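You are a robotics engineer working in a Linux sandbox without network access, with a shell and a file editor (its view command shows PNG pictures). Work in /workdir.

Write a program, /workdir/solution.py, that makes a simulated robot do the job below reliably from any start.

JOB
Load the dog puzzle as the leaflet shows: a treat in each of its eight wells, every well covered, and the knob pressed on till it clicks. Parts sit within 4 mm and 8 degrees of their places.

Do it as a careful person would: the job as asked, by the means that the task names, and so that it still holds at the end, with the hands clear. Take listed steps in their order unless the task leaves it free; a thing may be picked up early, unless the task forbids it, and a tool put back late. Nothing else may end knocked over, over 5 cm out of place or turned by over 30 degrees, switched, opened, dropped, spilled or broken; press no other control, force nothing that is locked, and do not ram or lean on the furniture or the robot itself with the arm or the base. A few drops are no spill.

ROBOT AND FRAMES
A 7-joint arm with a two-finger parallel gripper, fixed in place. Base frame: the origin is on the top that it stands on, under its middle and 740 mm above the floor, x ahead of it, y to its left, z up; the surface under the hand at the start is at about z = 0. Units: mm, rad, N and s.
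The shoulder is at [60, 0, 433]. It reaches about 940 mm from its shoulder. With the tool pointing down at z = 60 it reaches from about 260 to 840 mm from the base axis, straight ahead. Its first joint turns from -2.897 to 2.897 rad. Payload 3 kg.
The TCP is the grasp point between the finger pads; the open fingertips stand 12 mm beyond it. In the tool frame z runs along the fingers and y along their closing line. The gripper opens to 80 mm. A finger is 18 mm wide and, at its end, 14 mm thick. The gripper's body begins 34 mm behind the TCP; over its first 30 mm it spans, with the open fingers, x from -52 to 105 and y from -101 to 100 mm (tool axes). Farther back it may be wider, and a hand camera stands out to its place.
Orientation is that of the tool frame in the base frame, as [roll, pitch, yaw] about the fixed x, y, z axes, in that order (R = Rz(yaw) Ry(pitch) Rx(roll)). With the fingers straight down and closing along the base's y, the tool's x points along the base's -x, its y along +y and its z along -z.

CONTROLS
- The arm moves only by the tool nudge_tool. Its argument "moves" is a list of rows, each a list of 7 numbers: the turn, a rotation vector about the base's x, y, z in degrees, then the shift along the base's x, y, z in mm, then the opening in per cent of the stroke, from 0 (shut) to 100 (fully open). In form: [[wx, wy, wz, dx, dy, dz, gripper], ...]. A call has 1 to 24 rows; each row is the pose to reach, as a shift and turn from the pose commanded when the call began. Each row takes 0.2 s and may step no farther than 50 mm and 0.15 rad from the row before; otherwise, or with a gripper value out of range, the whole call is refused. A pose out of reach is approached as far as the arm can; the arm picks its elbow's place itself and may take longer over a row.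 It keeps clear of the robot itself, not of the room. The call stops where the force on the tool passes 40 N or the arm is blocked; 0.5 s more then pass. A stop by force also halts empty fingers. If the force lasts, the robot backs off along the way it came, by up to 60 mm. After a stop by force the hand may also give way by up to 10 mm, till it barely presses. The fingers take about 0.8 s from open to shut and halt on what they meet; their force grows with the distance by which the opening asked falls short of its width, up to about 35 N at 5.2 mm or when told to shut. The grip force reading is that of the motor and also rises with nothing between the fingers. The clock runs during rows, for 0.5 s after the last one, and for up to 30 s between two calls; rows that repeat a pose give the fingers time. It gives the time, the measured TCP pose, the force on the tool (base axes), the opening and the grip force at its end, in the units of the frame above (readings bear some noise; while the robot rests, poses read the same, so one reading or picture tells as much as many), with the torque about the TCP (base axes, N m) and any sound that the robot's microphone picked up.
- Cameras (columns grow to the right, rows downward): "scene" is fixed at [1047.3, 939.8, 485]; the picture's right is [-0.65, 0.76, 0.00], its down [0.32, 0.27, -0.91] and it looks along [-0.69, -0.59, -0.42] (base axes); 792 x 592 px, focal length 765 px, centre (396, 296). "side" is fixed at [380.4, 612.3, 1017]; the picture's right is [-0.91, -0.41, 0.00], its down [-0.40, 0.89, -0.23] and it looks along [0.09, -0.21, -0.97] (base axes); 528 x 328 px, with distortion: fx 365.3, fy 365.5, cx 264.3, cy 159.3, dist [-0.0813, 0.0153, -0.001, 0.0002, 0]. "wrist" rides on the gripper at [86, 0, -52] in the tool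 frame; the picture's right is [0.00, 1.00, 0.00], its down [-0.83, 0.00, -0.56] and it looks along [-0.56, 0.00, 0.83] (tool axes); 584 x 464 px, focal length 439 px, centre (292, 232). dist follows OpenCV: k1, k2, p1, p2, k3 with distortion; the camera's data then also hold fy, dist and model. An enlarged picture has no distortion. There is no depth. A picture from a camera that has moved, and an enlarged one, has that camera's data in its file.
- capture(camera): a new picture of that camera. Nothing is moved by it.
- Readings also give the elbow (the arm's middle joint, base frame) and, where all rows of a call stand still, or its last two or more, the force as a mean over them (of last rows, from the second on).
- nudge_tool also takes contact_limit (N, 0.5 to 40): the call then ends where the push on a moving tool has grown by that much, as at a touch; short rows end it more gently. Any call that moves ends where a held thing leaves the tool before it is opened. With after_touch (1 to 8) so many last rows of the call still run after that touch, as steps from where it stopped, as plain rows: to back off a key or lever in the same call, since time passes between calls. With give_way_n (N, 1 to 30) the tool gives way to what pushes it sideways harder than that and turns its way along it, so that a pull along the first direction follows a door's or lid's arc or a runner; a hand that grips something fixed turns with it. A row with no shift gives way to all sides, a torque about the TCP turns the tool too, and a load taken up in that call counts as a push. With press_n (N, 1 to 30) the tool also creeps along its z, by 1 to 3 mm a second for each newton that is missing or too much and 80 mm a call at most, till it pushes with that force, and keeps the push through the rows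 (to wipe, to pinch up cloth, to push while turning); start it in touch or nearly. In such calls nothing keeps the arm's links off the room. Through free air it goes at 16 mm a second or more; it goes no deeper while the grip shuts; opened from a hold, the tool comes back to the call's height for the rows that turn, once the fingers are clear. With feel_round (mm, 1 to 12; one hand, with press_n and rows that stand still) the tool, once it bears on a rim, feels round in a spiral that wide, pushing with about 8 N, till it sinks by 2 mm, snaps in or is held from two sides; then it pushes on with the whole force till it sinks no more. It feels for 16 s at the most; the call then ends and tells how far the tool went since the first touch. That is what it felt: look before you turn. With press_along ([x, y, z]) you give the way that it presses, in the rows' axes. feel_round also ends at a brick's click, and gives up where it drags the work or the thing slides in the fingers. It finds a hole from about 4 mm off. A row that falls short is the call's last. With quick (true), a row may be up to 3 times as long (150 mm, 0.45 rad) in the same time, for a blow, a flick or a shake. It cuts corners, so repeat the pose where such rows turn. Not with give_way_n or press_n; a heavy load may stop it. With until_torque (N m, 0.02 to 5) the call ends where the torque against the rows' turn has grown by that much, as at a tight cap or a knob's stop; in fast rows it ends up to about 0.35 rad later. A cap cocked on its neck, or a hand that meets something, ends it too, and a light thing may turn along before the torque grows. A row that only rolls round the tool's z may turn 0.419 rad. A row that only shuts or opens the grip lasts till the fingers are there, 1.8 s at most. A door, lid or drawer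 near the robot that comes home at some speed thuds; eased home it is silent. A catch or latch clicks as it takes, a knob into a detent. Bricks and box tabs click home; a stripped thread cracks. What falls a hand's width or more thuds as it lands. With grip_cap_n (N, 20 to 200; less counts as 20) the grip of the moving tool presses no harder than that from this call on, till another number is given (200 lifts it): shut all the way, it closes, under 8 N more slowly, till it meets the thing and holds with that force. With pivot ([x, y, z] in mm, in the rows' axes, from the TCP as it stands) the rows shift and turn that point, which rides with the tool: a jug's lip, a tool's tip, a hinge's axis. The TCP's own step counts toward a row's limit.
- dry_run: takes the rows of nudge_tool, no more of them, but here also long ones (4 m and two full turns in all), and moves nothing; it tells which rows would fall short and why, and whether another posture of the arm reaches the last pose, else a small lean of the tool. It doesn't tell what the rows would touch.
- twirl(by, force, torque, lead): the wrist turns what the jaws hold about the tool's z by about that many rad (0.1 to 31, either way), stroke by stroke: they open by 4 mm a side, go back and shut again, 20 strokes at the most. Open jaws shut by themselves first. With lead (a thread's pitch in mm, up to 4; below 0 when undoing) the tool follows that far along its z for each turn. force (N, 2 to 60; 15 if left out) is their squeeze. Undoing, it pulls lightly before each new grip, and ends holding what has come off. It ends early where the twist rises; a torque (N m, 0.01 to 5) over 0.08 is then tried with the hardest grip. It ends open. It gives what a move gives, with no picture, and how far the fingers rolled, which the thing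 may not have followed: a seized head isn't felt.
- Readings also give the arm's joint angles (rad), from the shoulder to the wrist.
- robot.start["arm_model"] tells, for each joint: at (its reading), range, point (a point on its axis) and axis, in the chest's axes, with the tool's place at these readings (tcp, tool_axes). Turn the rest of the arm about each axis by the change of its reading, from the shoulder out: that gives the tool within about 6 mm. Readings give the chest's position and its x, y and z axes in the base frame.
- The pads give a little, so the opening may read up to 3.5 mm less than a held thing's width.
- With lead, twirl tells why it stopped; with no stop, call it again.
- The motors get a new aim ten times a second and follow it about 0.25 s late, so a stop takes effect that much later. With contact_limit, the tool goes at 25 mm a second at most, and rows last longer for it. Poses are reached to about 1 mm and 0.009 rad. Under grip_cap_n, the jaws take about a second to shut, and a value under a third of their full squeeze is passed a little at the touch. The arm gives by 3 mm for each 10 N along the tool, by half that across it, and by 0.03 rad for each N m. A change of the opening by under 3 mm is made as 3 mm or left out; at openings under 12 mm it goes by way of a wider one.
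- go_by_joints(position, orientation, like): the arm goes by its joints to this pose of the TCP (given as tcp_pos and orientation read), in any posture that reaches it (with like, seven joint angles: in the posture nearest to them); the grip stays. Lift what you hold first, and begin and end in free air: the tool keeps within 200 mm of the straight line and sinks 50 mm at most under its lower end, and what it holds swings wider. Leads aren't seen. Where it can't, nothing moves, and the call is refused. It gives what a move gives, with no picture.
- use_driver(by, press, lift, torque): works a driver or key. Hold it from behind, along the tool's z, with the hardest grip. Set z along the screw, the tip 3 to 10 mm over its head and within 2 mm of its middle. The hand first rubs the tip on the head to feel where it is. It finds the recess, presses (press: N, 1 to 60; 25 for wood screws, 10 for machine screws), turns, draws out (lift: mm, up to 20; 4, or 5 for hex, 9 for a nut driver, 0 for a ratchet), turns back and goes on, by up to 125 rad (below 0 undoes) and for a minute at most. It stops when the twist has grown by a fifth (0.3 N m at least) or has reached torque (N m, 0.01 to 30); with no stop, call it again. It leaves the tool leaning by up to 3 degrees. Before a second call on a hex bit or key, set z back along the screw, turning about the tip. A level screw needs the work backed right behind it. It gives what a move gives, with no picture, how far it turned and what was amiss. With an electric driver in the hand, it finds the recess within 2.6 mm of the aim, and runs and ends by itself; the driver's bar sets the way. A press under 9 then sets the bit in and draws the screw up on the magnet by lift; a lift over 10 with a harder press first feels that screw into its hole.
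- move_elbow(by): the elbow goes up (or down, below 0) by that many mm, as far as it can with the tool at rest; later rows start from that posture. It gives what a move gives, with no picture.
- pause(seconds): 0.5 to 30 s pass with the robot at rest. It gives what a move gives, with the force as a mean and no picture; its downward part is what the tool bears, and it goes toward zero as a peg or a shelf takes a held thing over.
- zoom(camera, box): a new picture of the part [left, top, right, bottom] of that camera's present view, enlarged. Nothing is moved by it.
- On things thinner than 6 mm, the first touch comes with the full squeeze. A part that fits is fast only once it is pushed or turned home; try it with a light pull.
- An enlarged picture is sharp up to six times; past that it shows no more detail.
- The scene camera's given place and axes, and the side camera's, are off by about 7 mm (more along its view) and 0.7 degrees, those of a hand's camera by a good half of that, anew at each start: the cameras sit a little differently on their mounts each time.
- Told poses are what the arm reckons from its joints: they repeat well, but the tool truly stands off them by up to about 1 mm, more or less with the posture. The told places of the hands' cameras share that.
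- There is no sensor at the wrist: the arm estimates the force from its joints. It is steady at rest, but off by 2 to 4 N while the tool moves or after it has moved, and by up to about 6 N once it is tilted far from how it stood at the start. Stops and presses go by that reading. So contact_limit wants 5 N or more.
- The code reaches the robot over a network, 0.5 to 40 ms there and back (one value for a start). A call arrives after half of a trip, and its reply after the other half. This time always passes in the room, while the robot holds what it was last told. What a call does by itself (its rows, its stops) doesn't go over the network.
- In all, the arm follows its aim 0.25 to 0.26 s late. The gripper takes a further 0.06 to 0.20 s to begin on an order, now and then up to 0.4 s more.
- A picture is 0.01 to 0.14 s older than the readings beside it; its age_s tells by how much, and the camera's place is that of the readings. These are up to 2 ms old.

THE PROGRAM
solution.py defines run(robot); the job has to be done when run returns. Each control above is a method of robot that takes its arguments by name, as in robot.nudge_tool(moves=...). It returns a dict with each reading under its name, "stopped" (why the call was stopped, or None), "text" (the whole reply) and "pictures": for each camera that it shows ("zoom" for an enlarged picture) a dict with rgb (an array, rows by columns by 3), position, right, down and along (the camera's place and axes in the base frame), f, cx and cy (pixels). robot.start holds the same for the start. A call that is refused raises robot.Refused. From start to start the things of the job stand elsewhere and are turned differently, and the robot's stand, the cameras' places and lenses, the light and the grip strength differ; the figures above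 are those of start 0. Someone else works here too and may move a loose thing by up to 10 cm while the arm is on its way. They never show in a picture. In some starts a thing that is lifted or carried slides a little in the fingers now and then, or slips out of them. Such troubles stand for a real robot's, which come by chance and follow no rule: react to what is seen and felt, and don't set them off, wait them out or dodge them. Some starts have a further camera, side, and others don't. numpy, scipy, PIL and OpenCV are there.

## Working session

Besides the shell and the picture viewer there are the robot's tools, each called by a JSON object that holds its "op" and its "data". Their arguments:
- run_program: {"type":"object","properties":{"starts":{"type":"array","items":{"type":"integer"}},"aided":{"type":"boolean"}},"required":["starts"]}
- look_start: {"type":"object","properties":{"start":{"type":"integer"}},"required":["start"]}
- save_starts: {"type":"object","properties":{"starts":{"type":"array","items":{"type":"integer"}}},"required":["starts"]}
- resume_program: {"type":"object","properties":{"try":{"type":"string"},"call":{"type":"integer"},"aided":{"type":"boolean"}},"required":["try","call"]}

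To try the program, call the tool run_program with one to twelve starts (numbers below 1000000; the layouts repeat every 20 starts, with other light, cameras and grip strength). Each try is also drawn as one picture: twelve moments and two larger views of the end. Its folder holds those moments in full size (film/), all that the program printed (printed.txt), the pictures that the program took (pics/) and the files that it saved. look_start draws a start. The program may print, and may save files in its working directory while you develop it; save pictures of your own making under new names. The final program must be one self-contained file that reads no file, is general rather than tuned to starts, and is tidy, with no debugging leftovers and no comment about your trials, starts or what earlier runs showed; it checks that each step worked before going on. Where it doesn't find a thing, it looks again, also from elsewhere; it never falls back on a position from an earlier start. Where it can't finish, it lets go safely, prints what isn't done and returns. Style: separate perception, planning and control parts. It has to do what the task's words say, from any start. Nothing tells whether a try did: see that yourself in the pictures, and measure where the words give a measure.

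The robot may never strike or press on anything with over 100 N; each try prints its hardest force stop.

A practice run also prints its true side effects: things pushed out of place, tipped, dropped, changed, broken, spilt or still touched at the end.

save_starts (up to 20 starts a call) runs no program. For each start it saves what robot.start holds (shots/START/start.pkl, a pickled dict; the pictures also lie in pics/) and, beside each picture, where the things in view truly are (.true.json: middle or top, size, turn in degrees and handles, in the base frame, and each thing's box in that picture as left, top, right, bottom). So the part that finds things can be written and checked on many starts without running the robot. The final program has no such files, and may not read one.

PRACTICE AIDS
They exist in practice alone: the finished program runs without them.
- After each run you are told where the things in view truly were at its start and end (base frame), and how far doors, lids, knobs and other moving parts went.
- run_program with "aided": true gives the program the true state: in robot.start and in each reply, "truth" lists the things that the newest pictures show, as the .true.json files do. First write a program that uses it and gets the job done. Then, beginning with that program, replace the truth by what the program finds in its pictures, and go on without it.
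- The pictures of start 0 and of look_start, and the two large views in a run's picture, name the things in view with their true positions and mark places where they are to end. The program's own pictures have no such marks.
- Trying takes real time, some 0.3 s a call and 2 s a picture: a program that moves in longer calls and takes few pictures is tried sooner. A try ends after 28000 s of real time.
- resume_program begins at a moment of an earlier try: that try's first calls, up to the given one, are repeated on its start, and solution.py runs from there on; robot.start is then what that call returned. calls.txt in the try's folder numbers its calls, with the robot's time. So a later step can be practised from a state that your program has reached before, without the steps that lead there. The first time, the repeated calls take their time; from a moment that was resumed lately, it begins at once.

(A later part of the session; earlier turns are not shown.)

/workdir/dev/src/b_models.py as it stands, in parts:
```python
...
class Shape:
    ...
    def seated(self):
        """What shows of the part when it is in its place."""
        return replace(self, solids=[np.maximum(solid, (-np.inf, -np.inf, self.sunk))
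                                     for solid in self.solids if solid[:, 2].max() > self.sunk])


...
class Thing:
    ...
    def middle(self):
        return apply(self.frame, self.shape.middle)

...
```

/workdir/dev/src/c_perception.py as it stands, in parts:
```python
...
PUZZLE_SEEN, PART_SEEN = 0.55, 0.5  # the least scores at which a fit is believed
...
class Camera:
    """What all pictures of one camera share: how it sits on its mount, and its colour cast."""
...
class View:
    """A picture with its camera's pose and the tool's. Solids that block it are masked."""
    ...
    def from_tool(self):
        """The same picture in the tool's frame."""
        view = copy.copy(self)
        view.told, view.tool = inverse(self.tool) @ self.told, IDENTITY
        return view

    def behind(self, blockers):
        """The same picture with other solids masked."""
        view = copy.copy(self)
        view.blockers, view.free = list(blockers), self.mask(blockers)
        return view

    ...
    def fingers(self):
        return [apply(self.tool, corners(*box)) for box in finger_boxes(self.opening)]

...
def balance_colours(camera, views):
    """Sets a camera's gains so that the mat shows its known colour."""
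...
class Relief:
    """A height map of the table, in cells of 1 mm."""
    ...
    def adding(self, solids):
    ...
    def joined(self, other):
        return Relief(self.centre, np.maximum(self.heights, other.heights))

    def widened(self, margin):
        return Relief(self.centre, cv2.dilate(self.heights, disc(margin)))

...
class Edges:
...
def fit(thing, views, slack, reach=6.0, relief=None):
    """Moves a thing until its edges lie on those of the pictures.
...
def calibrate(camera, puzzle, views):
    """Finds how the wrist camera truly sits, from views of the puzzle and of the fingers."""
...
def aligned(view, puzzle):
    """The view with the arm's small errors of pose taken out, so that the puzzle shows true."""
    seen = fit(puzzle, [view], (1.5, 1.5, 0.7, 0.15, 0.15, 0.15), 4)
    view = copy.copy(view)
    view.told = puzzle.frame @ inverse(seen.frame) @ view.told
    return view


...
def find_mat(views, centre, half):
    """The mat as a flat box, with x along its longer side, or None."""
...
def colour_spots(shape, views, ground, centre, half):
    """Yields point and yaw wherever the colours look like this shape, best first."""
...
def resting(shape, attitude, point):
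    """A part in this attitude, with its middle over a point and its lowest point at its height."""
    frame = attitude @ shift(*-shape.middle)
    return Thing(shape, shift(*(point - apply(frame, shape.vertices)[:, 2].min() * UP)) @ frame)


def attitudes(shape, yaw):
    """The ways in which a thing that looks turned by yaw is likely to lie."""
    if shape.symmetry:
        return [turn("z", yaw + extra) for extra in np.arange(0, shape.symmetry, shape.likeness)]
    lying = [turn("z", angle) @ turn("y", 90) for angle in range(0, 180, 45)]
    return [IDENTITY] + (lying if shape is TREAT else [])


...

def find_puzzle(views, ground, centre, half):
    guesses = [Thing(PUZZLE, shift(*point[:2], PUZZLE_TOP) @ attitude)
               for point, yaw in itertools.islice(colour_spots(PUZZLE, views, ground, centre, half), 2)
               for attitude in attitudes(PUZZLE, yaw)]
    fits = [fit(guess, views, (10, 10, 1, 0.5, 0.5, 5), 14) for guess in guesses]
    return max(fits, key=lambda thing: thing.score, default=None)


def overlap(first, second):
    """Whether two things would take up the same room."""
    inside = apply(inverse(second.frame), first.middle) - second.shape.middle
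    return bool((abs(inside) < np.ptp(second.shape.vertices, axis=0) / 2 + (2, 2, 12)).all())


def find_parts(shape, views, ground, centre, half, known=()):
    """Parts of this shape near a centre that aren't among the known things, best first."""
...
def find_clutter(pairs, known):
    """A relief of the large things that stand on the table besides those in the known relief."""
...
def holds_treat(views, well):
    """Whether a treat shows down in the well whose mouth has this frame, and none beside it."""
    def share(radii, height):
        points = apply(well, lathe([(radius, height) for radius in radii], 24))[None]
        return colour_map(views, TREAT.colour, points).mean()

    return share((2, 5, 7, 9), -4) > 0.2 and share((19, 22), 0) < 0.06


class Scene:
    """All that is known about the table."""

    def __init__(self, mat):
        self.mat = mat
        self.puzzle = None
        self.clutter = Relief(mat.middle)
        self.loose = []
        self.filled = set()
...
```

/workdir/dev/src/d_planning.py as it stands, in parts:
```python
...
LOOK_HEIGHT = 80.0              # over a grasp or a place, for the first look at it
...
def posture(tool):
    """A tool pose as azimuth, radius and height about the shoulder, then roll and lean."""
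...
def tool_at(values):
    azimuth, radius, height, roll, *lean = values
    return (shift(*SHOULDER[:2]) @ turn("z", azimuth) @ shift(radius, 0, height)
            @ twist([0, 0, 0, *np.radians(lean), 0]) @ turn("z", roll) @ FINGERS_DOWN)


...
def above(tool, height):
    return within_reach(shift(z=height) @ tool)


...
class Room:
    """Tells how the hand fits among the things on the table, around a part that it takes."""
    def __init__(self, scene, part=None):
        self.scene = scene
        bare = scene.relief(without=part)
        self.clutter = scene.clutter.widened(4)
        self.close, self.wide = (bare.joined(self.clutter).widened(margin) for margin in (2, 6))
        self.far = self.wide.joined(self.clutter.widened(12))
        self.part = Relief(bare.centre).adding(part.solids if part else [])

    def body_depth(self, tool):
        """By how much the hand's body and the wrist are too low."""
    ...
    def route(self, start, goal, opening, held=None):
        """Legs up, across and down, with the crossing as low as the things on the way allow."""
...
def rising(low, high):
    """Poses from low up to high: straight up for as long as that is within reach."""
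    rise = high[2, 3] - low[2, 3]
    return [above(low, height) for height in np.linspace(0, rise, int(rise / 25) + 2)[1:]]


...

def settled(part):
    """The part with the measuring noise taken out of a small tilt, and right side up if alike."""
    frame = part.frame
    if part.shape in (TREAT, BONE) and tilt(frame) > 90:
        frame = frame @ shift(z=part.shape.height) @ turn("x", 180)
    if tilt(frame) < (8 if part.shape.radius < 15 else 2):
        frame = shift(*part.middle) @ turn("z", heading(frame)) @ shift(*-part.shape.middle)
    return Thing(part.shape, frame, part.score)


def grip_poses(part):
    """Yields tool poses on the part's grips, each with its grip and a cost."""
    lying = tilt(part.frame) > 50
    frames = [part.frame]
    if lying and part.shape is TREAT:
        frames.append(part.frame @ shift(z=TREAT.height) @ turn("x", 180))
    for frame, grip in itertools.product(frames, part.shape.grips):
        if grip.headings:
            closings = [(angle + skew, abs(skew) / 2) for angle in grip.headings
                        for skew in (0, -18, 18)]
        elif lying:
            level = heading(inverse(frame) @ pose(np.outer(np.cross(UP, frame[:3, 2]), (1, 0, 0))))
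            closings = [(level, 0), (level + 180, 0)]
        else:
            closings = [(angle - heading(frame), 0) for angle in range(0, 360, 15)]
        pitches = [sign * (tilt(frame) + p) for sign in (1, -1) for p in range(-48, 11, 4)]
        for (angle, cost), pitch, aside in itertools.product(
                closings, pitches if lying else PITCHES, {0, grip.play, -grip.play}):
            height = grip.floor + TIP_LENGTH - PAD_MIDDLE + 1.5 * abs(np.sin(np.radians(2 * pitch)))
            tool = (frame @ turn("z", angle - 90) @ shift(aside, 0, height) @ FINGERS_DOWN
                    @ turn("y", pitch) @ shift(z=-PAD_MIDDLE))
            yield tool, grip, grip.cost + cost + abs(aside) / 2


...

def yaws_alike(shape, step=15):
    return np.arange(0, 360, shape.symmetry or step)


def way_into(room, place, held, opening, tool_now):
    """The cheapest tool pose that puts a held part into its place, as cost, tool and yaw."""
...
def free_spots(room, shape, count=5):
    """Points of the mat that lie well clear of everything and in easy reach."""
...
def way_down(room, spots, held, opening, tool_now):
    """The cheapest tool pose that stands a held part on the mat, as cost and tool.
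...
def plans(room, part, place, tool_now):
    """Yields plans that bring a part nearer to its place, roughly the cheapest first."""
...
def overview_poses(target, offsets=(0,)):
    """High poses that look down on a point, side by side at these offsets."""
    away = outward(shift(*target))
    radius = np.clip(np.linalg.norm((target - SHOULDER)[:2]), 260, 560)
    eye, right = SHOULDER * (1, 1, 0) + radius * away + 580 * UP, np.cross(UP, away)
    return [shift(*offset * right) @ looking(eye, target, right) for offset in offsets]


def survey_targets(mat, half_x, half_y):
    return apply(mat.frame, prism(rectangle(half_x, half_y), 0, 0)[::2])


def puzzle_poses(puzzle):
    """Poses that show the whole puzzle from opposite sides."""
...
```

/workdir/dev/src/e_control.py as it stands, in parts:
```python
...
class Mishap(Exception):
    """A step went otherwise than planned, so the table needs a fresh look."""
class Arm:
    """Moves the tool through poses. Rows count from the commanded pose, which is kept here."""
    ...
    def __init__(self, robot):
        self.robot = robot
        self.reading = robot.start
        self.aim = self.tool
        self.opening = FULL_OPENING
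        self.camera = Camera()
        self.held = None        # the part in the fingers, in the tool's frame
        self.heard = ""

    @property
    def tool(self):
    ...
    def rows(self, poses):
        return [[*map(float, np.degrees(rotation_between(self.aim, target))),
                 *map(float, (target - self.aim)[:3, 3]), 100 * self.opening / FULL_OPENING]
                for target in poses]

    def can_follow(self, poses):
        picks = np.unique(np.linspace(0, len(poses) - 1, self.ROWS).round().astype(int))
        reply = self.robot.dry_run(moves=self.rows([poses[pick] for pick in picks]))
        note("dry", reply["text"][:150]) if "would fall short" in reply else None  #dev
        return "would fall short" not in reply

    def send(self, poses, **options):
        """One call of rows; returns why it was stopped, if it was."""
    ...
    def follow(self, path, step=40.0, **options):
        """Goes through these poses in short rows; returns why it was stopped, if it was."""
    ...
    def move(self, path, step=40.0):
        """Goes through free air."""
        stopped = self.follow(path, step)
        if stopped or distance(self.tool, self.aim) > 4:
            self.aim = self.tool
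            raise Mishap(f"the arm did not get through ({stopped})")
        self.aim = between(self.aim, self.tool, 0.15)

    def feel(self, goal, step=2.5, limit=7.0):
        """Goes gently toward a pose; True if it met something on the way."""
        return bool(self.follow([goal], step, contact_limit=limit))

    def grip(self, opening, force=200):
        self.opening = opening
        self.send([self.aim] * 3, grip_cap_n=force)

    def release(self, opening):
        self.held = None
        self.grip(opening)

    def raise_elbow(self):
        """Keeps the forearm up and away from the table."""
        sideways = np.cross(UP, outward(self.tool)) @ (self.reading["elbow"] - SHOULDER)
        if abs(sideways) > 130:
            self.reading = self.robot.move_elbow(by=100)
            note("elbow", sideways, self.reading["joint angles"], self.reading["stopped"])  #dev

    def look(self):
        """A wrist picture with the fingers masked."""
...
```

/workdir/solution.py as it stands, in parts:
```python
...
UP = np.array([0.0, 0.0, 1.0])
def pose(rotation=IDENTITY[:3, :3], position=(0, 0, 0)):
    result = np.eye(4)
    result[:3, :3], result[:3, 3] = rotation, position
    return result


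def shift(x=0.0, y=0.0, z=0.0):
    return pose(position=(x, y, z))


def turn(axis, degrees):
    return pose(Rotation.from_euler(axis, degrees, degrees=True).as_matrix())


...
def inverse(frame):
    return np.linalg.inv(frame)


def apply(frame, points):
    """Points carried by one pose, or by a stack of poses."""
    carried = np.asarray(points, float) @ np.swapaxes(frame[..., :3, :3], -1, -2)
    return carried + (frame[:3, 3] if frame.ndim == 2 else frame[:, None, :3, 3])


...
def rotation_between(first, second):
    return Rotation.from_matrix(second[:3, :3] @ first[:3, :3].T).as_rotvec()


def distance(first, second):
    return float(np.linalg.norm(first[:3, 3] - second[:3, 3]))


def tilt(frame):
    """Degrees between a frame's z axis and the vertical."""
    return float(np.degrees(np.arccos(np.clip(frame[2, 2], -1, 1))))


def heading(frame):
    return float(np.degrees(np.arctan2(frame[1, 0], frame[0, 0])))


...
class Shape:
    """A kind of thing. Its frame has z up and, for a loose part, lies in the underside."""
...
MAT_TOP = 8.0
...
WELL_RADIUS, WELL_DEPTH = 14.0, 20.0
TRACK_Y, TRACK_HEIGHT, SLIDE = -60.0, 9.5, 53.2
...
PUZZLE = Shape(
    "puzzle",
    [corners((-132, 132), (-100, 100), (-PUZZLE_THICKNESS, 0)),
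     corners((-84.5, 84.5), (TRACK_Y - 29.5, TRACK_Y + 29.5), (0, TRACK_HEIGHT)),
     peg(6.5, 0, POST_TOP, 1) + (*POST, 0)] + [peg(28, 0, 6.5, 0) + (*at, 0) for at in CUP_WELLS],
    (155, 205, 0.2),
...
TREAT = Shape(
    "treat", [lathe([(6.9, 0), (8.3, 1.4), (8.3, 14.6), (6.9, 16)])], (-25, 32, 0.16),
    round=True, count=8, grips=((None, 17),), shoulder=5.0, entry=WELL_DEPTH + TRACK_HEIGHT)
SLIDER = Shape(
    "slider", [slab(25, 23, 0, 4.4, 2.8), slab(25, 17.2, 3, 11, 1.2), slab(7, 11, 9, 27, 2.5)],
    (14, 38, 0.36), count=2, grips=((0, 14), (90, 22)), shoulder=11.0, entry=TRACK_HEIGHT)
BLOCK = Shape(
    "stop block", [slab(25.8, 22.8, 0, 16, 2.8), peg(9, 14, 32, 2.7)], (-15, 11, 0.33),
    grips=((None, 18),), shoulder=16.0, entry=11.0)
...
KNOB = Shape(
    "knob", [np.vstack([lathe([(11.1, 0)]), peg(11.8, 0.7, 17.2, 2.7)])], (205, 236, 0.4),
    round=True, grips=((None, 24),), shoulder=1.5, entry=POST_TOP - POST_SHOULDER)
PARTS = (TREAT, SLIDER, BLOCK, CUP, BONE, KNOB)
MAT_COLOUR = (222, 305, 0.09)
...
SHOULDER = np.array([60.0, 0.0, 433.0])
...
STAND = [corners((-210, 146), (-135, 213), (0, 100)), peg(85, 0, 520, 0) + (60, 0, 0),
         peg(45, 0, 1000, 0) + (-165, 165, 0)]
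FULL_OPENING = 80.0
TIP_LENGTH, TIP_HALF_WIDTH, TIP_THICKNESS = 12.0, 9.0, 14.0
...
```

```bash
cd /workdir && python3 - <<'E'
s=open('dev/src/c_perception.py').read()
a=s.index('class Scene:')
s=s[:a]+'''def in_track(part, puzzle):
    """Whether a part is a slider that sits down between the rails."""
    local = shift(y=-TRACK_Y) @ inverse(puzzle.frame) @ part.frame
    return bool(part.shape.name == SLIDER.name and tilt(local) < 4
                and (abs(local[:3, 3]) < (SLIDE + 3, 3, 2.5)).all())


def refit_held(held, view):
    """The part in the fingers as a picture shows it, in the tool's frame."""
    views = [view.from_tool()]
    spin = 3 if held.shape is BLOCK else 1
    best = fit(held, views, (1.5, 0.3, 1, 0.5, 2.5, spin), 3)
    if best.score < 0.7:
        pivot = shift(z=PAD_MIDDLE)
        slid = [shift(z=down) @ pivot @ turn("y", angle) @ inverse(pivot) @ held.frame
                for down in (0, 5) for angle in (0, -15, 15)]
        fits = [fit(Thing(held.shape, frame), views, (4, 0.4, 4, 1, 8, 2 * spin), 5) for frame in slid]
        best = max([best, *fits], key=lambda thing: thing.score + 0.1 * (thing is best))
    note("held", best, held)  #dev
    return best


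class Scene:
    """All that is known about the table. Until it is surveyed, all of it counts as tall clutter."""

    def __init__(self, mat):
        self.mat = mat
        self.puzzle = None
        self.clutter = Relief(mat.middle)
        self.clutter.heights += 250
        self.loose = []
        self.filled = set()

    def placed(self):
        return [Thing(place.shape, place.frame(self.puzzle)) for place in PLACES
                if place in self.filled and place.shape is not TREAT]

    def ground(self):
        """The surfaces that parts can lie on."""
        top = self.puzzle.solids[:1] if self.puzzle else []
        return Relief(self.mat.middle).adding(self.mat.solids + top)

    def relief(self, without=None):
        """Everything but the clutter and one loose part."""
        things = [self.mat, *([self.puzzle, *self.placed()] if self.puzzle else []), *self.loose]
        return Relief(self.mat.middle).adding(
            STAND + [solid for thing in things if thing is not without for solid in thing.solids])

    def spare_parts(self, shape):
        return [part for part in self.loose if part.shape.name == shape.name]

    def wanted(self, shape):
        """How many parts of this shape have yet to be put in."""
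        return sum(place.shape is shape and place not in self.filled for place in PLACES)

    def fitted_puzzle(self, guess, views, slack, reach):
        covers = [solid for place in self.filled if place.shape is not TREAT
                  for solid in Thing(place.shape, place.frame(guess)).solids]
        covers += [solid for part in self.loose for solid in part.solids] + guess.solids[2:3]
        return fit(guess, [view.behind(view.blockers + covers) for view in views], slack, reach)

    def follow_puzzle(self, views):
        """Follows the puzzle where it has been nudged; False if the views don't show it there."""
        seen = self.fitted_puzzle(self.puzzle, views, (2, 2, 0.4, 0.1, 0.1, 0.7), 5)
        note("puzzle", seen, self.puzzle)  #dev
        if seen.score > PUZZLE_SEEN:
            self.puzzle = seen
        return seen.score > PUZZLE_SEEN

    def locate_puzzle(self, views, least=PUZZLE_SEEN):
        """Searches the views for the puzzle; False if they don't show it."""
        bare = Relief(self.mat.middle).adding(self.mat.solids)
        spots = itertools.islice(colour_spots(PUZZLE, views, bare, self.mat.middle, 400), 2)
        guesses = [Thing(PUZZLE, shift(*point[:2], PUZZLE_TOP) @ attitude)
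                   for point, yaw in spots for attitude in attitudes(PUZZLE, yaw)]
        if self.filled:
            guesses = [guess for guess in [self.puzzle, *guesses]
                       if guess.frame[:3, 0] @ self.puzzle.frame[:3, 0] > 0]
        fits = [self.fitted_puzzle(guess, views, (10, 10, 0.5, 0.3, 0.3, 5), 14) for guess in guesses]
        best = max(fits, key=lambda thing: thing.score, default=None)
        note("located", best, self.puzzle)  #dev
        if best is None or best.score < least:
            return False
        self.puzzle = best
        return True

    def seated_part(self, place, views):
        """The part at its place or on its slide toward it, as the views show it, or None."""
        goal, shape = place.frame(self.puzzle), place.shape.seated()
        others = [thing for thing in self.placed() if distance(thing.frame, goal) > 1]
        relief = Relief(self.mat.middle).adding([s for thing in others for s in thing.solids])
        shares = np.linspace(0, 1, 6) if place.slide else [0]
        fits = [fit(Thing(shape, goal @ shift(x=-share * place.slide)), views, (3, 3, 1.5, 2, 2, 4),
                    6, relief) for share in shares]
        best = max(fits, key=lambda thing: thing.score)
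        note("seated " + place.name, best, Thing(shape, goal)) if best.score > 0.3 or len(views) < 3 else None  #dev
        return best if best.score > PART_SEEN else None

    def is_filled(self, place, views):
        if place.shape is TREAT:
            return holds_treat(views, place.frame(self.puzzle) @ shift(z=WELL_DEPTH))
        part = self.seated_part(place, views)
        if part is None:
            return False
        error = inverse(place.frame(self.puzzle)) @ part.frame
        turned = abs(heading(error)) if place.shape.symmetry else 0
        return bool(np.linalg.norm(error[:2, 3]) < (1.8 if place.slide else 3.2)
                    and abs(error[2, 3]) < 2.5 and tilt(error) < 5 and turned < 6)

    def check_places(self, views):
        """Tells anew which places are filled. A treat that is down in its well stays there."""
        self.filled = {place for place in PLACES
                       if place.shape is TREAT and place in self.filled
                       or self.is_filled(place, views)}

    def find_loose(self, views):
        """Finds the parts that have yet to be put in."""
        halfway = [self.seated_part(place, views) for place in PLACES
                   if place.slide and place not in self.filled]
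        self.loose = [part for part in halfway if part and in_track(part, self.puzzle)][:1]
        sunken = [Thing(TREAT, place.frame(self.puzzle)) for place in self.filled
                  if place.shape is TREAT]
        for shape in PARTS:
            lacking = self.wanted(shape) - len(self.spare_parts(shape))
            if lacking > 0:
                found = find_parts(shape, views, self.ground(), self.mat.middle, 500,
                                   self.placed() + sunken + self.loose)
                note("found " + shape.name, *[f"{p.middle.round()} t{tilt(p.frame):.0f} {p.score:.2f};" for p in found[:lacking + 1]])  #dev
                self.loose += [settled(part) for part in found[:lacking] if part.score > PART_SEEN]

    def refit_loose(self, part, views):
        """The part as close views show it, or None if it isn't there any more."""
        relief = self.relief(without=part)
        guesses = [part]
        if part.shape.likeness == 90 and not in_track(part, self.puzzle):
            guesses.append(Thing(part.shape, part.frame @ turn("z", 90)))
        if part.shape is TREAT:
            foot = part.middle - TREAT.radius * UP
            guesses += [resting(TREAT, attitude, foot) for attitude in attitudes(TREAT, 0)]
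        fits = [fit(guess, views, (4, 4, 1.5, 5, 5, 10), 6, relief) for guess in guesses]
        best = max(fits, key=lambda thing: thing.score + 0.06 * (thing is fits[0]))
        note("part", best, part, [round(f.score, 2) for f in fits])  #dev
        if best.score < PART_SEEN:
            return None
        self.loose[self.loose.index(part)] = best = settled(best)
        return best


'''
a=s.index('def find_puzzle('); b=s.index('def overlap(')
p=open('dev/src/d_planning.py').read()
i=p.index('def settled('); j=p.index('def grip_poses(')
s=s[:a]+p[i:j]+s[b:]
p=p[:i]+p[j:]
p=p.replace("""        self.far = self.wide.joined(self.clutter.widened(12))
        self.part = Relief(bare.centre).adding(part.solids if part else [])
""","""        self.part = Relief(bare.centre).adding(part.solids if part else [])
        self.far = self.wide.joined(self.clutter.widened(12)).joined(self.part)
""")
open('dev/src/d_planning.py','w').write(p)
s=s.replace("""    return share((2, 5, 7, 9), -4) > 0.2""","""    note("well", round(share((2, 5, 7, 9), -4), 2), round(share((19, 22), 0), 2)) if len(views) < 3 else None  #dev
    return share((2, 5, 7, 9), -4) > 0.2""")
open('dev/src/c_perception.py','w').write(s)
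E
cat > dev/src/f_task.py <<'E'
# ======================================================================================
# The job
# ======================================================================================

class GiveUp(Exception):
    """The job can't be finished."""


class Job:
    TRIES = 8                   # for each place

    def __init__(self, robot):
        self.robot = robot
        self.arm = Arm(robot)
        self.scene = None
        self.calibrated = False
        self.clicked = False

    # ---- Getting about and looking ----

    def go(self, goal, room=None):
        arm = self.arm
        way = (goal - arm.aim)[:3, 3]
        if np.hypot(*way[:2]) < 6 and np.linalg.norm(rotation_between(arm.aim, goal)) < 0.07:
            arm.move([goal], 25)
            return
        up, across, down = (room or Room(self.scene)).route(arm.aim, goal, arm.opening, arm.held)
        arm.move(up, 25)
        arm.move(across)
        arm.raise_elbow()
        arm.move(down, 25)

    def look_from(self, tools):
        views, room = [], Room(self.scene)
        for tool in tools:
            self.go(tool, room)
            view = self.arm.look()
            views.append(self.past_held(view))
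        return views

    def past_held(self, view):
        held = self.arm.held
        solids = Thing(held.shape, view.tool @ held.frame).solids if held else []
        return view.behind(view.fingers + solids)

    def find_table(self):
        """Finds the mat roughly, in the fixed camera's picture or else by looking round."""
        camera = Camera()
        views = [View(self.robot.start["pictures"]["scene"], camera)]
        balance_colours(camera, views)
        ahead = SHOULDER * (1, 1, 0) + (350, 0, 0)
        mat = find_mat(views, ahead, 900)
        if mat is None or np.ptp(mat.shape.vertices[:, 1]) < 250:
            self.scene = Scene(Thing(Shape("mat", [np.zeros((1, 3))], MAT_COLOUR), shift(*ahead)))
            views = self.look_from([overview_poses(tool_at((azimuth, 500, 0, 0, 0, 0))[:3, 3])[0]
                                    for azimuth in range(90, -91, -30)])
            balance_colours(self.arm.camera, views)
            mat = find_mat(views, ahead, 900)
        if mat is None:
            raise GiveUp("the mat was not found")
        self.scene = Scene(mat)

    def survey(self, widely=False):
        """Looks over the whole table and finds everything anew."""
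        arm, scene = self.arm, self.scene
        arm.opening = 66
        targets = list(survey_targets(scene.mat, 170, 140))
        if widely:
            targets += list(survey_targets(scene.mat, 330, 250)[::-1])
        pairs = [self.look_from(overview_poses(target, (-35, 35))) for target in targets]
        views = [view for pair in pairs for view in pair]
        if not self.calibrated:
            balance_colours(arm.camera, views)
        scene.loose = []
        if not scene.locate_puzzle(views, PUZZLE_SEEN if self.calibrated else 0.3):
            raise Mishap("the puzzle was not found")
        close = self.look_from(puzzle_poses(scene.puzzle))
        if not self.calibrated:
            scene.puzzle = calibrate(arm.camera, scene.puzzle, views + close)
            note("calibrated", scene.puzzle, None, arm.camera.correction[:3, 3].round(1))  #dev
            self.calibrated = True
        elif not scene.follow_puzzle(close):
            raise Mishap("the puzzle has moved")
        scene.mat = find_mat(views, scene.mat.middle, 500) or scene.mat
        views = [aligned(view.behind(view.fingers), scene.puzzle) for view in views + close]
        scene.check_places(views[-2:])
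        scene.find_loose(views)
        scene.clutter = find_clutter(pairs, scene.relief())
        note_scene(scene)  #dev

    # ---- Taking a part ----

    def plan(self, parts, place):
        """The part that is easiest to bring to a place, with its room and its plan."""
        arm, options = self.arm, []
        for part in parts:
            room = Room(self.scene, part)
            ways = plans(room, part, place, arm.aim)
            first = next(ways, None)
            if first:
                options.append((first.cost, part, room, itertools.chain([first], ways)))
                if first.cost < 5:
                    break
        for _, part, room, ways in sorted(options, key=lambda option: option[0]):
            for plan in itertools.islice(ways, 40):
                tool = plan.grasp.tool
                there = room.route(arm.aim, tool, plan.grasp.opening)
                onward = room.route(tool, plan.release, plan.grasp.width)
                if arm.can_follow(there[1] + there[2][-1:], onward[1] + onward[2][-1:]):
                    note("plan", place.name, part.middle.round(), "cost %.1f/%.1f" % (plan.grasp.cost, plan.cost), "staged" * plan.staged, posture(tool).round(), posture(plan.release).round(), plan.grasp.opening)  #dev
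                    return part, room, plan
        raise Mishap(f"no way was found to take a {place.shape.name}")

    def take(self, place):
        """Looks closely at a part for this place and grasps it; returns the plan."""
        arm, scene = self.arm, self.scene
        parts = sorted(scene.spare_parts(place.shape),
                       key=lambda part: (not in_track(part, scene.puzzle), -part.score))
        if not parts:
            raise Mishap(f"no {place.shape.name} was found")
        part, room, plan = self.plan(parts[:1] if in_track(parts[0], scene.puzzle) else parts, place)
        views = []
        for height in (LOOK_HEIGHT, 24):
            arm.opening = plan.grasp.opening
            self.go(above(plan.grasp.tool, height), room)
            views.append(arm.look())
            part = scene.refit_loose(part, views)
            if part is None:
                raise Mishap(f"the {place.shape.name} has moved")
            part, room, plan = self.plan([part], place)
        grasp = plan.grasp
        arm.opening = grasp.opening
        self.go(above(grasp.tool, 24), room)
        arm.grip(grasp.opening)
        if arm.feel(grasp.tool, step=4, limit=8):
            raise Mishap("the fingers met something")
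        arm.grip(0, force=20 if place.shape is TREAT else 200)
        if not -4 < arm.width - grasp.width < 2.5:
            arm.release(grasp.opening)
            raise Mishap(f"the {place.shape.name} was missed")
        scene.loose.remove(part)
        arm.held = squeezed(part, arm.tool)
        arm.room_to_open = grasp.release_opening
        return plan

    # ---- Putting it down ----

    def check_hold(self):
        """Looks at the part in the fingers; returns the picture with that part masked."""
        view = self.arm.look()
        seen = refit_held(self.arm.held, view)
        if seen.score > 0.4:
            self.arm.held = seen
        return self.past_held(view)

    def let_go(self):
        arm = self.arm
        arm.release(arm.room_to_open)
        arm.move(rising(arm.aim, shift(z=LOOK_HEIGHT) @ arm.aim), 25)

    def set_down(self):
        """Stands the held part on a free spot of the mat."""
        arm, room = self.arm, Room(self.scene)
        spots = free_spots(room, arm.held.shape)
        for height in (40, 10):
            _, tool = way_down(room, spots, arm.held, arm.room_to_open, arm.aim)
            if tool is None:
                raise Mishap("there is no room to put a part down")
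            self.go(above(tool, height), room)
            self.check_hold()
        tool = way_down(room, spots, arm.held, arm.room_to_open, arm.aim)[1] if tool is None else tool
        self.go(above(tool, 8), room)
        arm.feel(shift(z=0.3) @ tool)
        part = Thing(arm.held.shape, arm.tool @ arm.held.frame)
        self.let_go()
        upright = turn("z", heading(part.frame))
        part = resting(part.shape, upright, np.append(part.middle[:2], MAT_TOP))
        self.scene.loose.append(part)
        part = self.scene.refit_loose(part, [arm.look()])
        if part is None:
            raise Mishap("a part did not stay where it was put")
        part.score = 2.0

    def aim_at(self, place):
        """The tool pose that has the held part lowered into its place."""
        arm = self.arm
        _, tool, _ = way_into(Room(self.scene), place, arm.held.frame, arm.room_to_open, arm.aim)
        if tool is None:
            raise Mishap(f"the {place.name} can't be put in as it is held")
        return tool

    def line_up(self, place):
        """Brings the held part over its place and looks at both."""
        scene = self.scene
        for _ in range(2):
            self.go(above(self.aim_at(place), 60))
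            view = self.check_hold()
            if scene.follow_puzzle([view]):
                return view
            if not scene.locate_puzzle(self.look_from(puzzle_poses(scene.puzzle))):
                break
        raise Mishap("the puzzle has moved")

    def insert(self, place):
        """Lowers the held part into its place, trying a little aside where it catches."""
        arm, shape = self.arm, place.shape
        high_view = self.line_up(place)
        enough = {TREAT: 6, SLIDER: 1.6, KNOB: 4.5}.get(shape, shape.entry - 4)
        for aside in ((0, 0), (0, 0), (1.3, 0), (-1.3, 0), (0, 1.3), (0, -1.3)):
            self.go(above(self.aim_at(place), shape.entry + 6))
            self.scene.follow_puzzle([high_view, self.check_hold()])
            tool = shift(*aside) @ self.aim_at(place)
            self.go(above(tool, shape.entry + 5))
            arm.feel(shift(z=0 if shape is TREAT else -2.5) @ tool)
            note("gap", (arm.tool - tool)[:3, 3].round(1))  #dev
            if arm.tool[2, 3] - tool[2, 3] < enough:
                return
            arm.move([shift(z=shape.entry + 6) @ tool], 10)
            high_view = self.line_up(place)
        raise Mishap(f"the {place.name} would not go in")

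    def slide(self, place):
        """Draws the held slider along the track, a hair past its stop."""
        arm, puzzle = self.arm, self.scene.puzzle
        local = inverse(puzzle.frame) @ arm.tool @ arm.held.frame
        way = place.position[0] + 0.6 * np.sign(place.slide) - local[0, 3]
        start = pose(arm.aim[:3, :3], arm.tool[:3, 3] + 0.6 * UP)
        arm.move([start])
        arm.feel(shift(*way * puzzle.frame[:3, 0]) @ start, step=4, limit=10)

    def press_home(self, most_force, most_travel):
        """Pushes down in small steps until the knob clicks."""
        arm = self.arm
        arm.heard, start = "", arm.aim
        resting_force = arm.reading["force"][2]
        for depth in np.arange(1.5, most_travel, 1.5):
            stopped = arm.send([shift(z=-depth) @ start] * 3)
            self.clicked = self.clicked or any(word in arm.heard for word in ("snap", "click"))
            if stopped or self.clicked or arm.reading["force"][2] - resting_force > most_force:
                break
        arm.follow([shift(z=arm.tool[2, 3] - arm.aim[2, 3]) @ arm.aim], 5)

    def press_with_tips(self, place):
        """Presses the knob, which sits on its pin, with the shut fingers."""
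        arm = self.arm
        top = apply(place.frame(self.scene.puzzle), (0, 0, KNOB.height + TIP_LENGTH))
        tool = tool_at((*posture(shift(*top))[:3], 45, 0, 0))
        self.go(above(tool, 30))
        arm.grip(0)
        arm.feel(shift(z=-2) @ tool)
        self.press_home(45, 26)
        arm.move(rising(arm.aim, shift(z=LOOK_HEIGHT) @ arm.aim), 25)

    def fill(self, place):
        """One go at a place. It may only bring the part into a better position."""
        arm, scene = self.arm, self.scene
        plan = self.take(place)
        if in_track(Thing(arm.held.shape, arm.tool @ arm.held.frame), scene.puzzle):
            self.slide(place)
        elif plan.staged:
            self.set_down()
            return
        else:
            self.insert(place)
            if place.slide:
                self.slide(place)
            if place.shape is KNOB:
                self.press_home(28, 17)
        part = Thing(arm.held.shape, arm.tool @ arm.held.frame)
        self.let_go()
        view = arm.look()
        covered = view.behind(view.blockers + ([] if place.shape is TREAT else part.solids))
        if not (scene.follow_puzzle([covered]) and scene.is_filled(place, [view])):
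            if place.shape is not TREAT:
                scene.loose.append(part)
            raise Mishap(f"the {place.name} does not sit right")
        scene.filled.add(place)

    # ---- The whole ----

    def recover(self, widely):
        """Gets the hand free and clear, then surveys the table."""
        arm = self.arm
        arm.follow(rising(arm.aim, shift(z=30) @ arm.aim), 10) if arm.held is None else self.set_down()
        self.survey(widely)

    def to_do(self):
        return [place for place in PLACES
                if place not in self.scene.filled or place.shape is KNOB and not self.clicked]

    def load(self):
        self.find_table()
        tries, mishaps, fresh = dict.fromkeys(PLACES, 0), 0, False
        while self.to_do():
            place = self.to_do()[0]
            tries[place] += 1
            if tries[place] > self.TRIES:
                raise GiveUp(f"the {place.name} failed too often")
            try:
                if not fresh:
                    self.recover(widely=mishaps > 1)
                    fresh = True
                    if not self.to_do():
                        break
                    place = self.to_do()[0]
                if place in self.scene.filled:
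                    self.press_with_tips(place)
                else:
                    self.fill(place)
                mishaps = 0
                if not self.to_do():
                    views = self.look_from(puzzle_poses(self.scene.puzzle))
                    self.scene.follow_puzzle(views)
                    self.scene.check_places(views)
                    fresh = False
            except Mishap as mishap:
                print(f"Looking again: {mishap}.")
                note("MISHAP", mishap)  #dev
                mishaps, fresh = mishaps + 1, False

    def retire(self):
        """Leaves the hand empty and clear of the table."""
        arm = self.arm
        try:
            if arm.held is not None:
                self.set_down()
        except Mishap:
            if arm.held is not None:
                arm.feel(shift(z=-arm.aim[2, 3]) @ arm.aim, step=4)
                arm.release(arm.room_to_open)
        arm.follow(rising(arm.aim, shift(z=max(200 - arm.aim[2, 3], 0)) @ arm.aim), 25)


def run(robot):
    job = Job(robot)
    try:
        job.load()
    except (GiveUp, robot.Refused) as problem:
        print(f"Stopping: {problem}.")
    job.retire()
    undone = job.to_do() if job.scene else PLACES
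    print("Not done: " + ", ".join(place.name for place in undone) if undone
          else "The puzzle is loaded.")
E
python3 - <<'E'
s=open('/workdir/dev/src/e_control.py').read()
s=s.replace('''    def can_follow(self, poses):
        picks = np.unique(np.linspace(0, len(poses) - 1, self.ROWS).round().astype(int))
        reply = self.robot.dry_run(moves=self.rows([poses[pick] for pick in picks]))
''','''    def can_follow(self, *paths):
        picks = [path[pick] for path in paths
                 for pick in np.unique(np.linspace(0, len(path) - 1, 8).round().astype(int))]
        reply = self.robot.dry_run(moves=self.rows(picks))
''').replace('''        self.heard = ""

''','''        self.room_to_open = FULL_OPENING
        self.heard = ""

''',1)
open('/workdir/dev/src/e_control.py','w').write(s)
s=open('/workdir/dev/src/d_planning.py').read()
s=s.replace("def yaws_alike(",'''def squeezed(part, tool):
    """The part in the tool's frame, once the fingers have centred it and squared it up."""
    frame = inverse(tool) @ part.frame
    if part.shape.grips[0].headings:
        closing = heading(inverse(frame) @ turn("z", 90))
        frame = frame @ turn("z", (closing + 45) % 90 - 45)
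    grip_point = frame[:3, 3] + frame[:3, 2] * (frame[:3, 2] @ (PAD_MIDDLE * UP - frame[:3, 3]))
    return Thing(part.shape, shift(y=-grip_point[1]) @ frame)


def yaws_alike(''')
open('/workdir/dev/src/d_planning.py','w').write(s)
E
cat > dev/src/z_dev.py <<'E'


import pickle, time, traceback
_LOG = open("log.txt", "w"); _SHOTS = []; _STATE = {"truth": None, "t0": time.time(), "clock": 0}
np.set_printoptions(suppress=True, linewidth=200)
def _fmt(a, b):
    s = f"{a.shape.name} {a.middle.round(1)} h{heading(a.frame):.1f} t{tilt(a.frame):.1f} sc {a.score:.2f}"
    if b is not None:
        s += f" d{(a.middle - b.middle).round(1)} r{np.degrees(rotation_between(b.frame, a.frame)).round(1)}"
    return s
def note(*a):
    a = list(a)
    if len(a) > 2 and isinstance(a[1], Thing):
        if _SHOTS: _SHOTS[-1]["fits"].append((a[0], a[1].shape.name, a[1].frame))
        a[1:3] = [_fmt(a[1], a[2])]
    print(*a, file=_LOG, flush=True)
def note_move(arm, want, options):
    r = arm.reading; _STATE["clock"] = r["clock"]
    st = (r["stopped"] or "")[:110]
    print(f"  mv t{r['clock']:.0f} {want[:3,3].round(1)} e{(arm.tool-want)[:3,3].round(1)} {np.degrees(np.linalg.norm(rotation_between(want,arm.tool))):.1f} F{r['force']} w{r['gripper_width']} q{np.round(r['joint angles'],1)}", options or "", r.get("heard", ""), st and "STOP " + st, file=_LOG, flush=True)
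def note_view(view, picture, arm):
    p = dict(picture); p["rgb"] = cv2.imencode(".png", picture["rgb"])[1]
    _SHOTS.append(dict(pic=p, tool=view.tool, w=view.opening, camera=arm.camera.__dict__, fits=[], held=arm.held and (arm.held.shape.name, arm.held.frame)))
    print(f" view {len(_SHOTS)-1} (real {time.time()-_STATE['t0']:.0f})", file=_LOG, flush=True)
def note_scene(scene):
    n = _STATE["scenes"] = _STATE.get("scenes", 0) + 1
    h = np.maximum(scene.relief().heights, scene.clutter.heights)
    cv2.imwrite(f"scene{n}.png", cv2.applyColorMap((np.sqrt(np.clip(h/260, 0, 1))*255).astype(np.uint8), cv2.COLORMAP_TURBO)[::-1])
    pickle.dump(dict(mat=(scene.mat.shape.solids, scene.mat.frame), puzzle=scene.puzzle.frame, clutter=(scene.clutter.centre, scene.clutter.heights[::5, ::5]), loose=[(p.shape.name, p.frame) for p in scene.loose], filled=[p.name for p in scene.filled]), open(f"scene{n}.pkl", "wb"))
    note("filled", sorted(p.name for p in scene.filled))
_run = run
def run(robot):
    try:
        _run(robot)
    except Exception:
        note(traceback.format_exc()); raise
    finally:
        pickle.dump(_SHOTS, open("log.pkl", "wb"))
E
cat > dev/build.py <<'E'
import sys
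src=''.join(open(f'/workdir/dev/src/{n}.py').read() for n in ('a_geometry','b_models','c_perception','d_planning','e_control','f_task'))
if 'final' in sys.argv: src=''.join(l for l in src.splitlines(True) if not l.rstrip().endswith('#dev'))
else: src+=open('/workdir/dev/src/z_dev.py').read()
compile(src,'solution.py','exec'); open('/workdir/solution.py','w').write(src); print(src.count('\n'),'lines')
E
python3 dev/build.py
```

```text
1752 lines
```

{"op": "run_program", "data": {"starts": [22]}}

```text
start 22: the program crashed; ended at 4 s after 3 calls; force stops 0; side effects: none; picture: runs/010_start22/film.png
truly, at the start (base frame, mm): dog puzzle base middle [460.0, 305.0, 34.0], turned -180.0 degrees; meaty dog treat middle [692.0, 143.0, 8.0], turned -167.0 degrees; meaty dog treat middle [539.0, 436.0, 16.0], turned -54.0 degrees; meaty dog treat middle [636.0, 392.0, 16.0], turned -67.0 degrees; meaty dog treat middle [686.0, 436.0, 16.0], turned -55.0 degrees; meaty dog treat middle [655.0, 274.0, 16.0], turned -78.0 degrees; meaty dog treat middle [763.0, 285.0, 8.0], turned -102.0 degrees; meaty dog treat middle [626.0, 210.0, 16.0], turned 163.0 degrees; meaty dog treat middle [650.0, 428.0, 16.0], turned -1.0 degrees; sliding cover middle [776.0, 449.0, 14.0], turned -180.0 degrees; sliding cover middle [590.0, 458.0, 22.0], turned -180.0 degrees; stop block middle [511.0, 516.0, 23.0], turned 46.0 degrees; hiding cup middle [250.0, 220.0, 30.0], turned -180.0 degrees; hiding cup middle [250.0, 300.0, 30.0], turned -180.0 degrees; hiding cup middle [250.0, 380.0, 30.0], turned -180.0 degrees; swivel bone middle [278.0, 477.0, 15.0], turned 24.0 degrees
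truly, at the end (base frame, mm): dog puzzle base middle [460.0, 305.0, 34.0], turned -180.0 degrees; meaty dog treat middle [692.0, 143.0, 8.0], turned -167.0 degrees; meaty dog treat middle [539.0, 436.0, 16.0], turned -54.0 degrees; meaty dog treat middle [636.0, 392.0, 16.0], turned -67.0 degrees; meaty dog treat middle [686.0, 436.0, 16.0], turned -55.0 degrees; meaty dog treat middle [655.0, 274.0, 16.0], turned -78.0 degrees; meaty dog treat middle [763.0, 285.0, 8.0], turned -102.0 degrees; meaty dog treat middle [626.0, 210.0, 16.0], turned 163.0 degrees; meaty dog treat middle [650.0, 428.0, 16.0], turned -1.0 degrees; sliding cover middle [776.0, 449.0, 14.0], turned -180.0 degrees; sliding cover middle [590.0, 458.0, 22.0], turned -180.0 degrees; stop block middle [511.0, 516.0, 23.0], turned 46.0 degrees; hiding cup middle [250.0, 220.0, 30.0], turned -180.0 degrees; hiding cup middle [250.0, 300.0, 30.0], turned -180.0 degrees; hiding cup middle [250.0, 380.0, 30.0], turned -180.0 degrees; swivel bone middle [278.0, 477.0, 15.0], turned 24.0 degrees
Traceback (most recent call last):
  File "solution.py", line 1748, in run
    _run(robot)
    ~~~~^^^^^^^
  File "solution.py", line 1708, in run
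    job.load()
    ~~~~~~~~^^
  File "solution.py", line 1672, in load
    self.recover(widely=mishaps > 1)
    ~~~~~~~~~~~~^^^^^^^^^^^^^^^^^^^^
  File "solution.py", line 1656, in recover
    self.survey(widely)
    ~~~~~~~~~~~^^^^^^^^
  File "solution.py", line 1441, in survey
    pairs = [self.look_from(overview_poses(target, (-35, 35))) for target in targets]
             ~~~~~~~~~~~~~~^^^^^^^^^^^^^^^^^^^^^^^^^^^^^^^^^^^
  File "solution.py", line 1407, in look_from
    self.go(tool, room)
    ~~~~~~~^^^^^^^^^^^^
  File "solution.py", line 1398, in go
    up, across, down = (room or Room(self.scene)).route(arm.aim, goal, arm.opening, arm.held)
                       ~~~~~~~~~~~~~~~~~~~~~~~~~~~~~~~~^^^^^^^^^^^^^^^^^^^^^^^^^^^^^^^^^^^^^^
  File "solution.py", line 1069, in route
    return [rising(start, across[0]), across, rising(goal, across[-1])[::-1] + [goal]]
                          ^^^^^^
UnboundLocalError: cannot access local variable 'across' where it is not associated with a value
```

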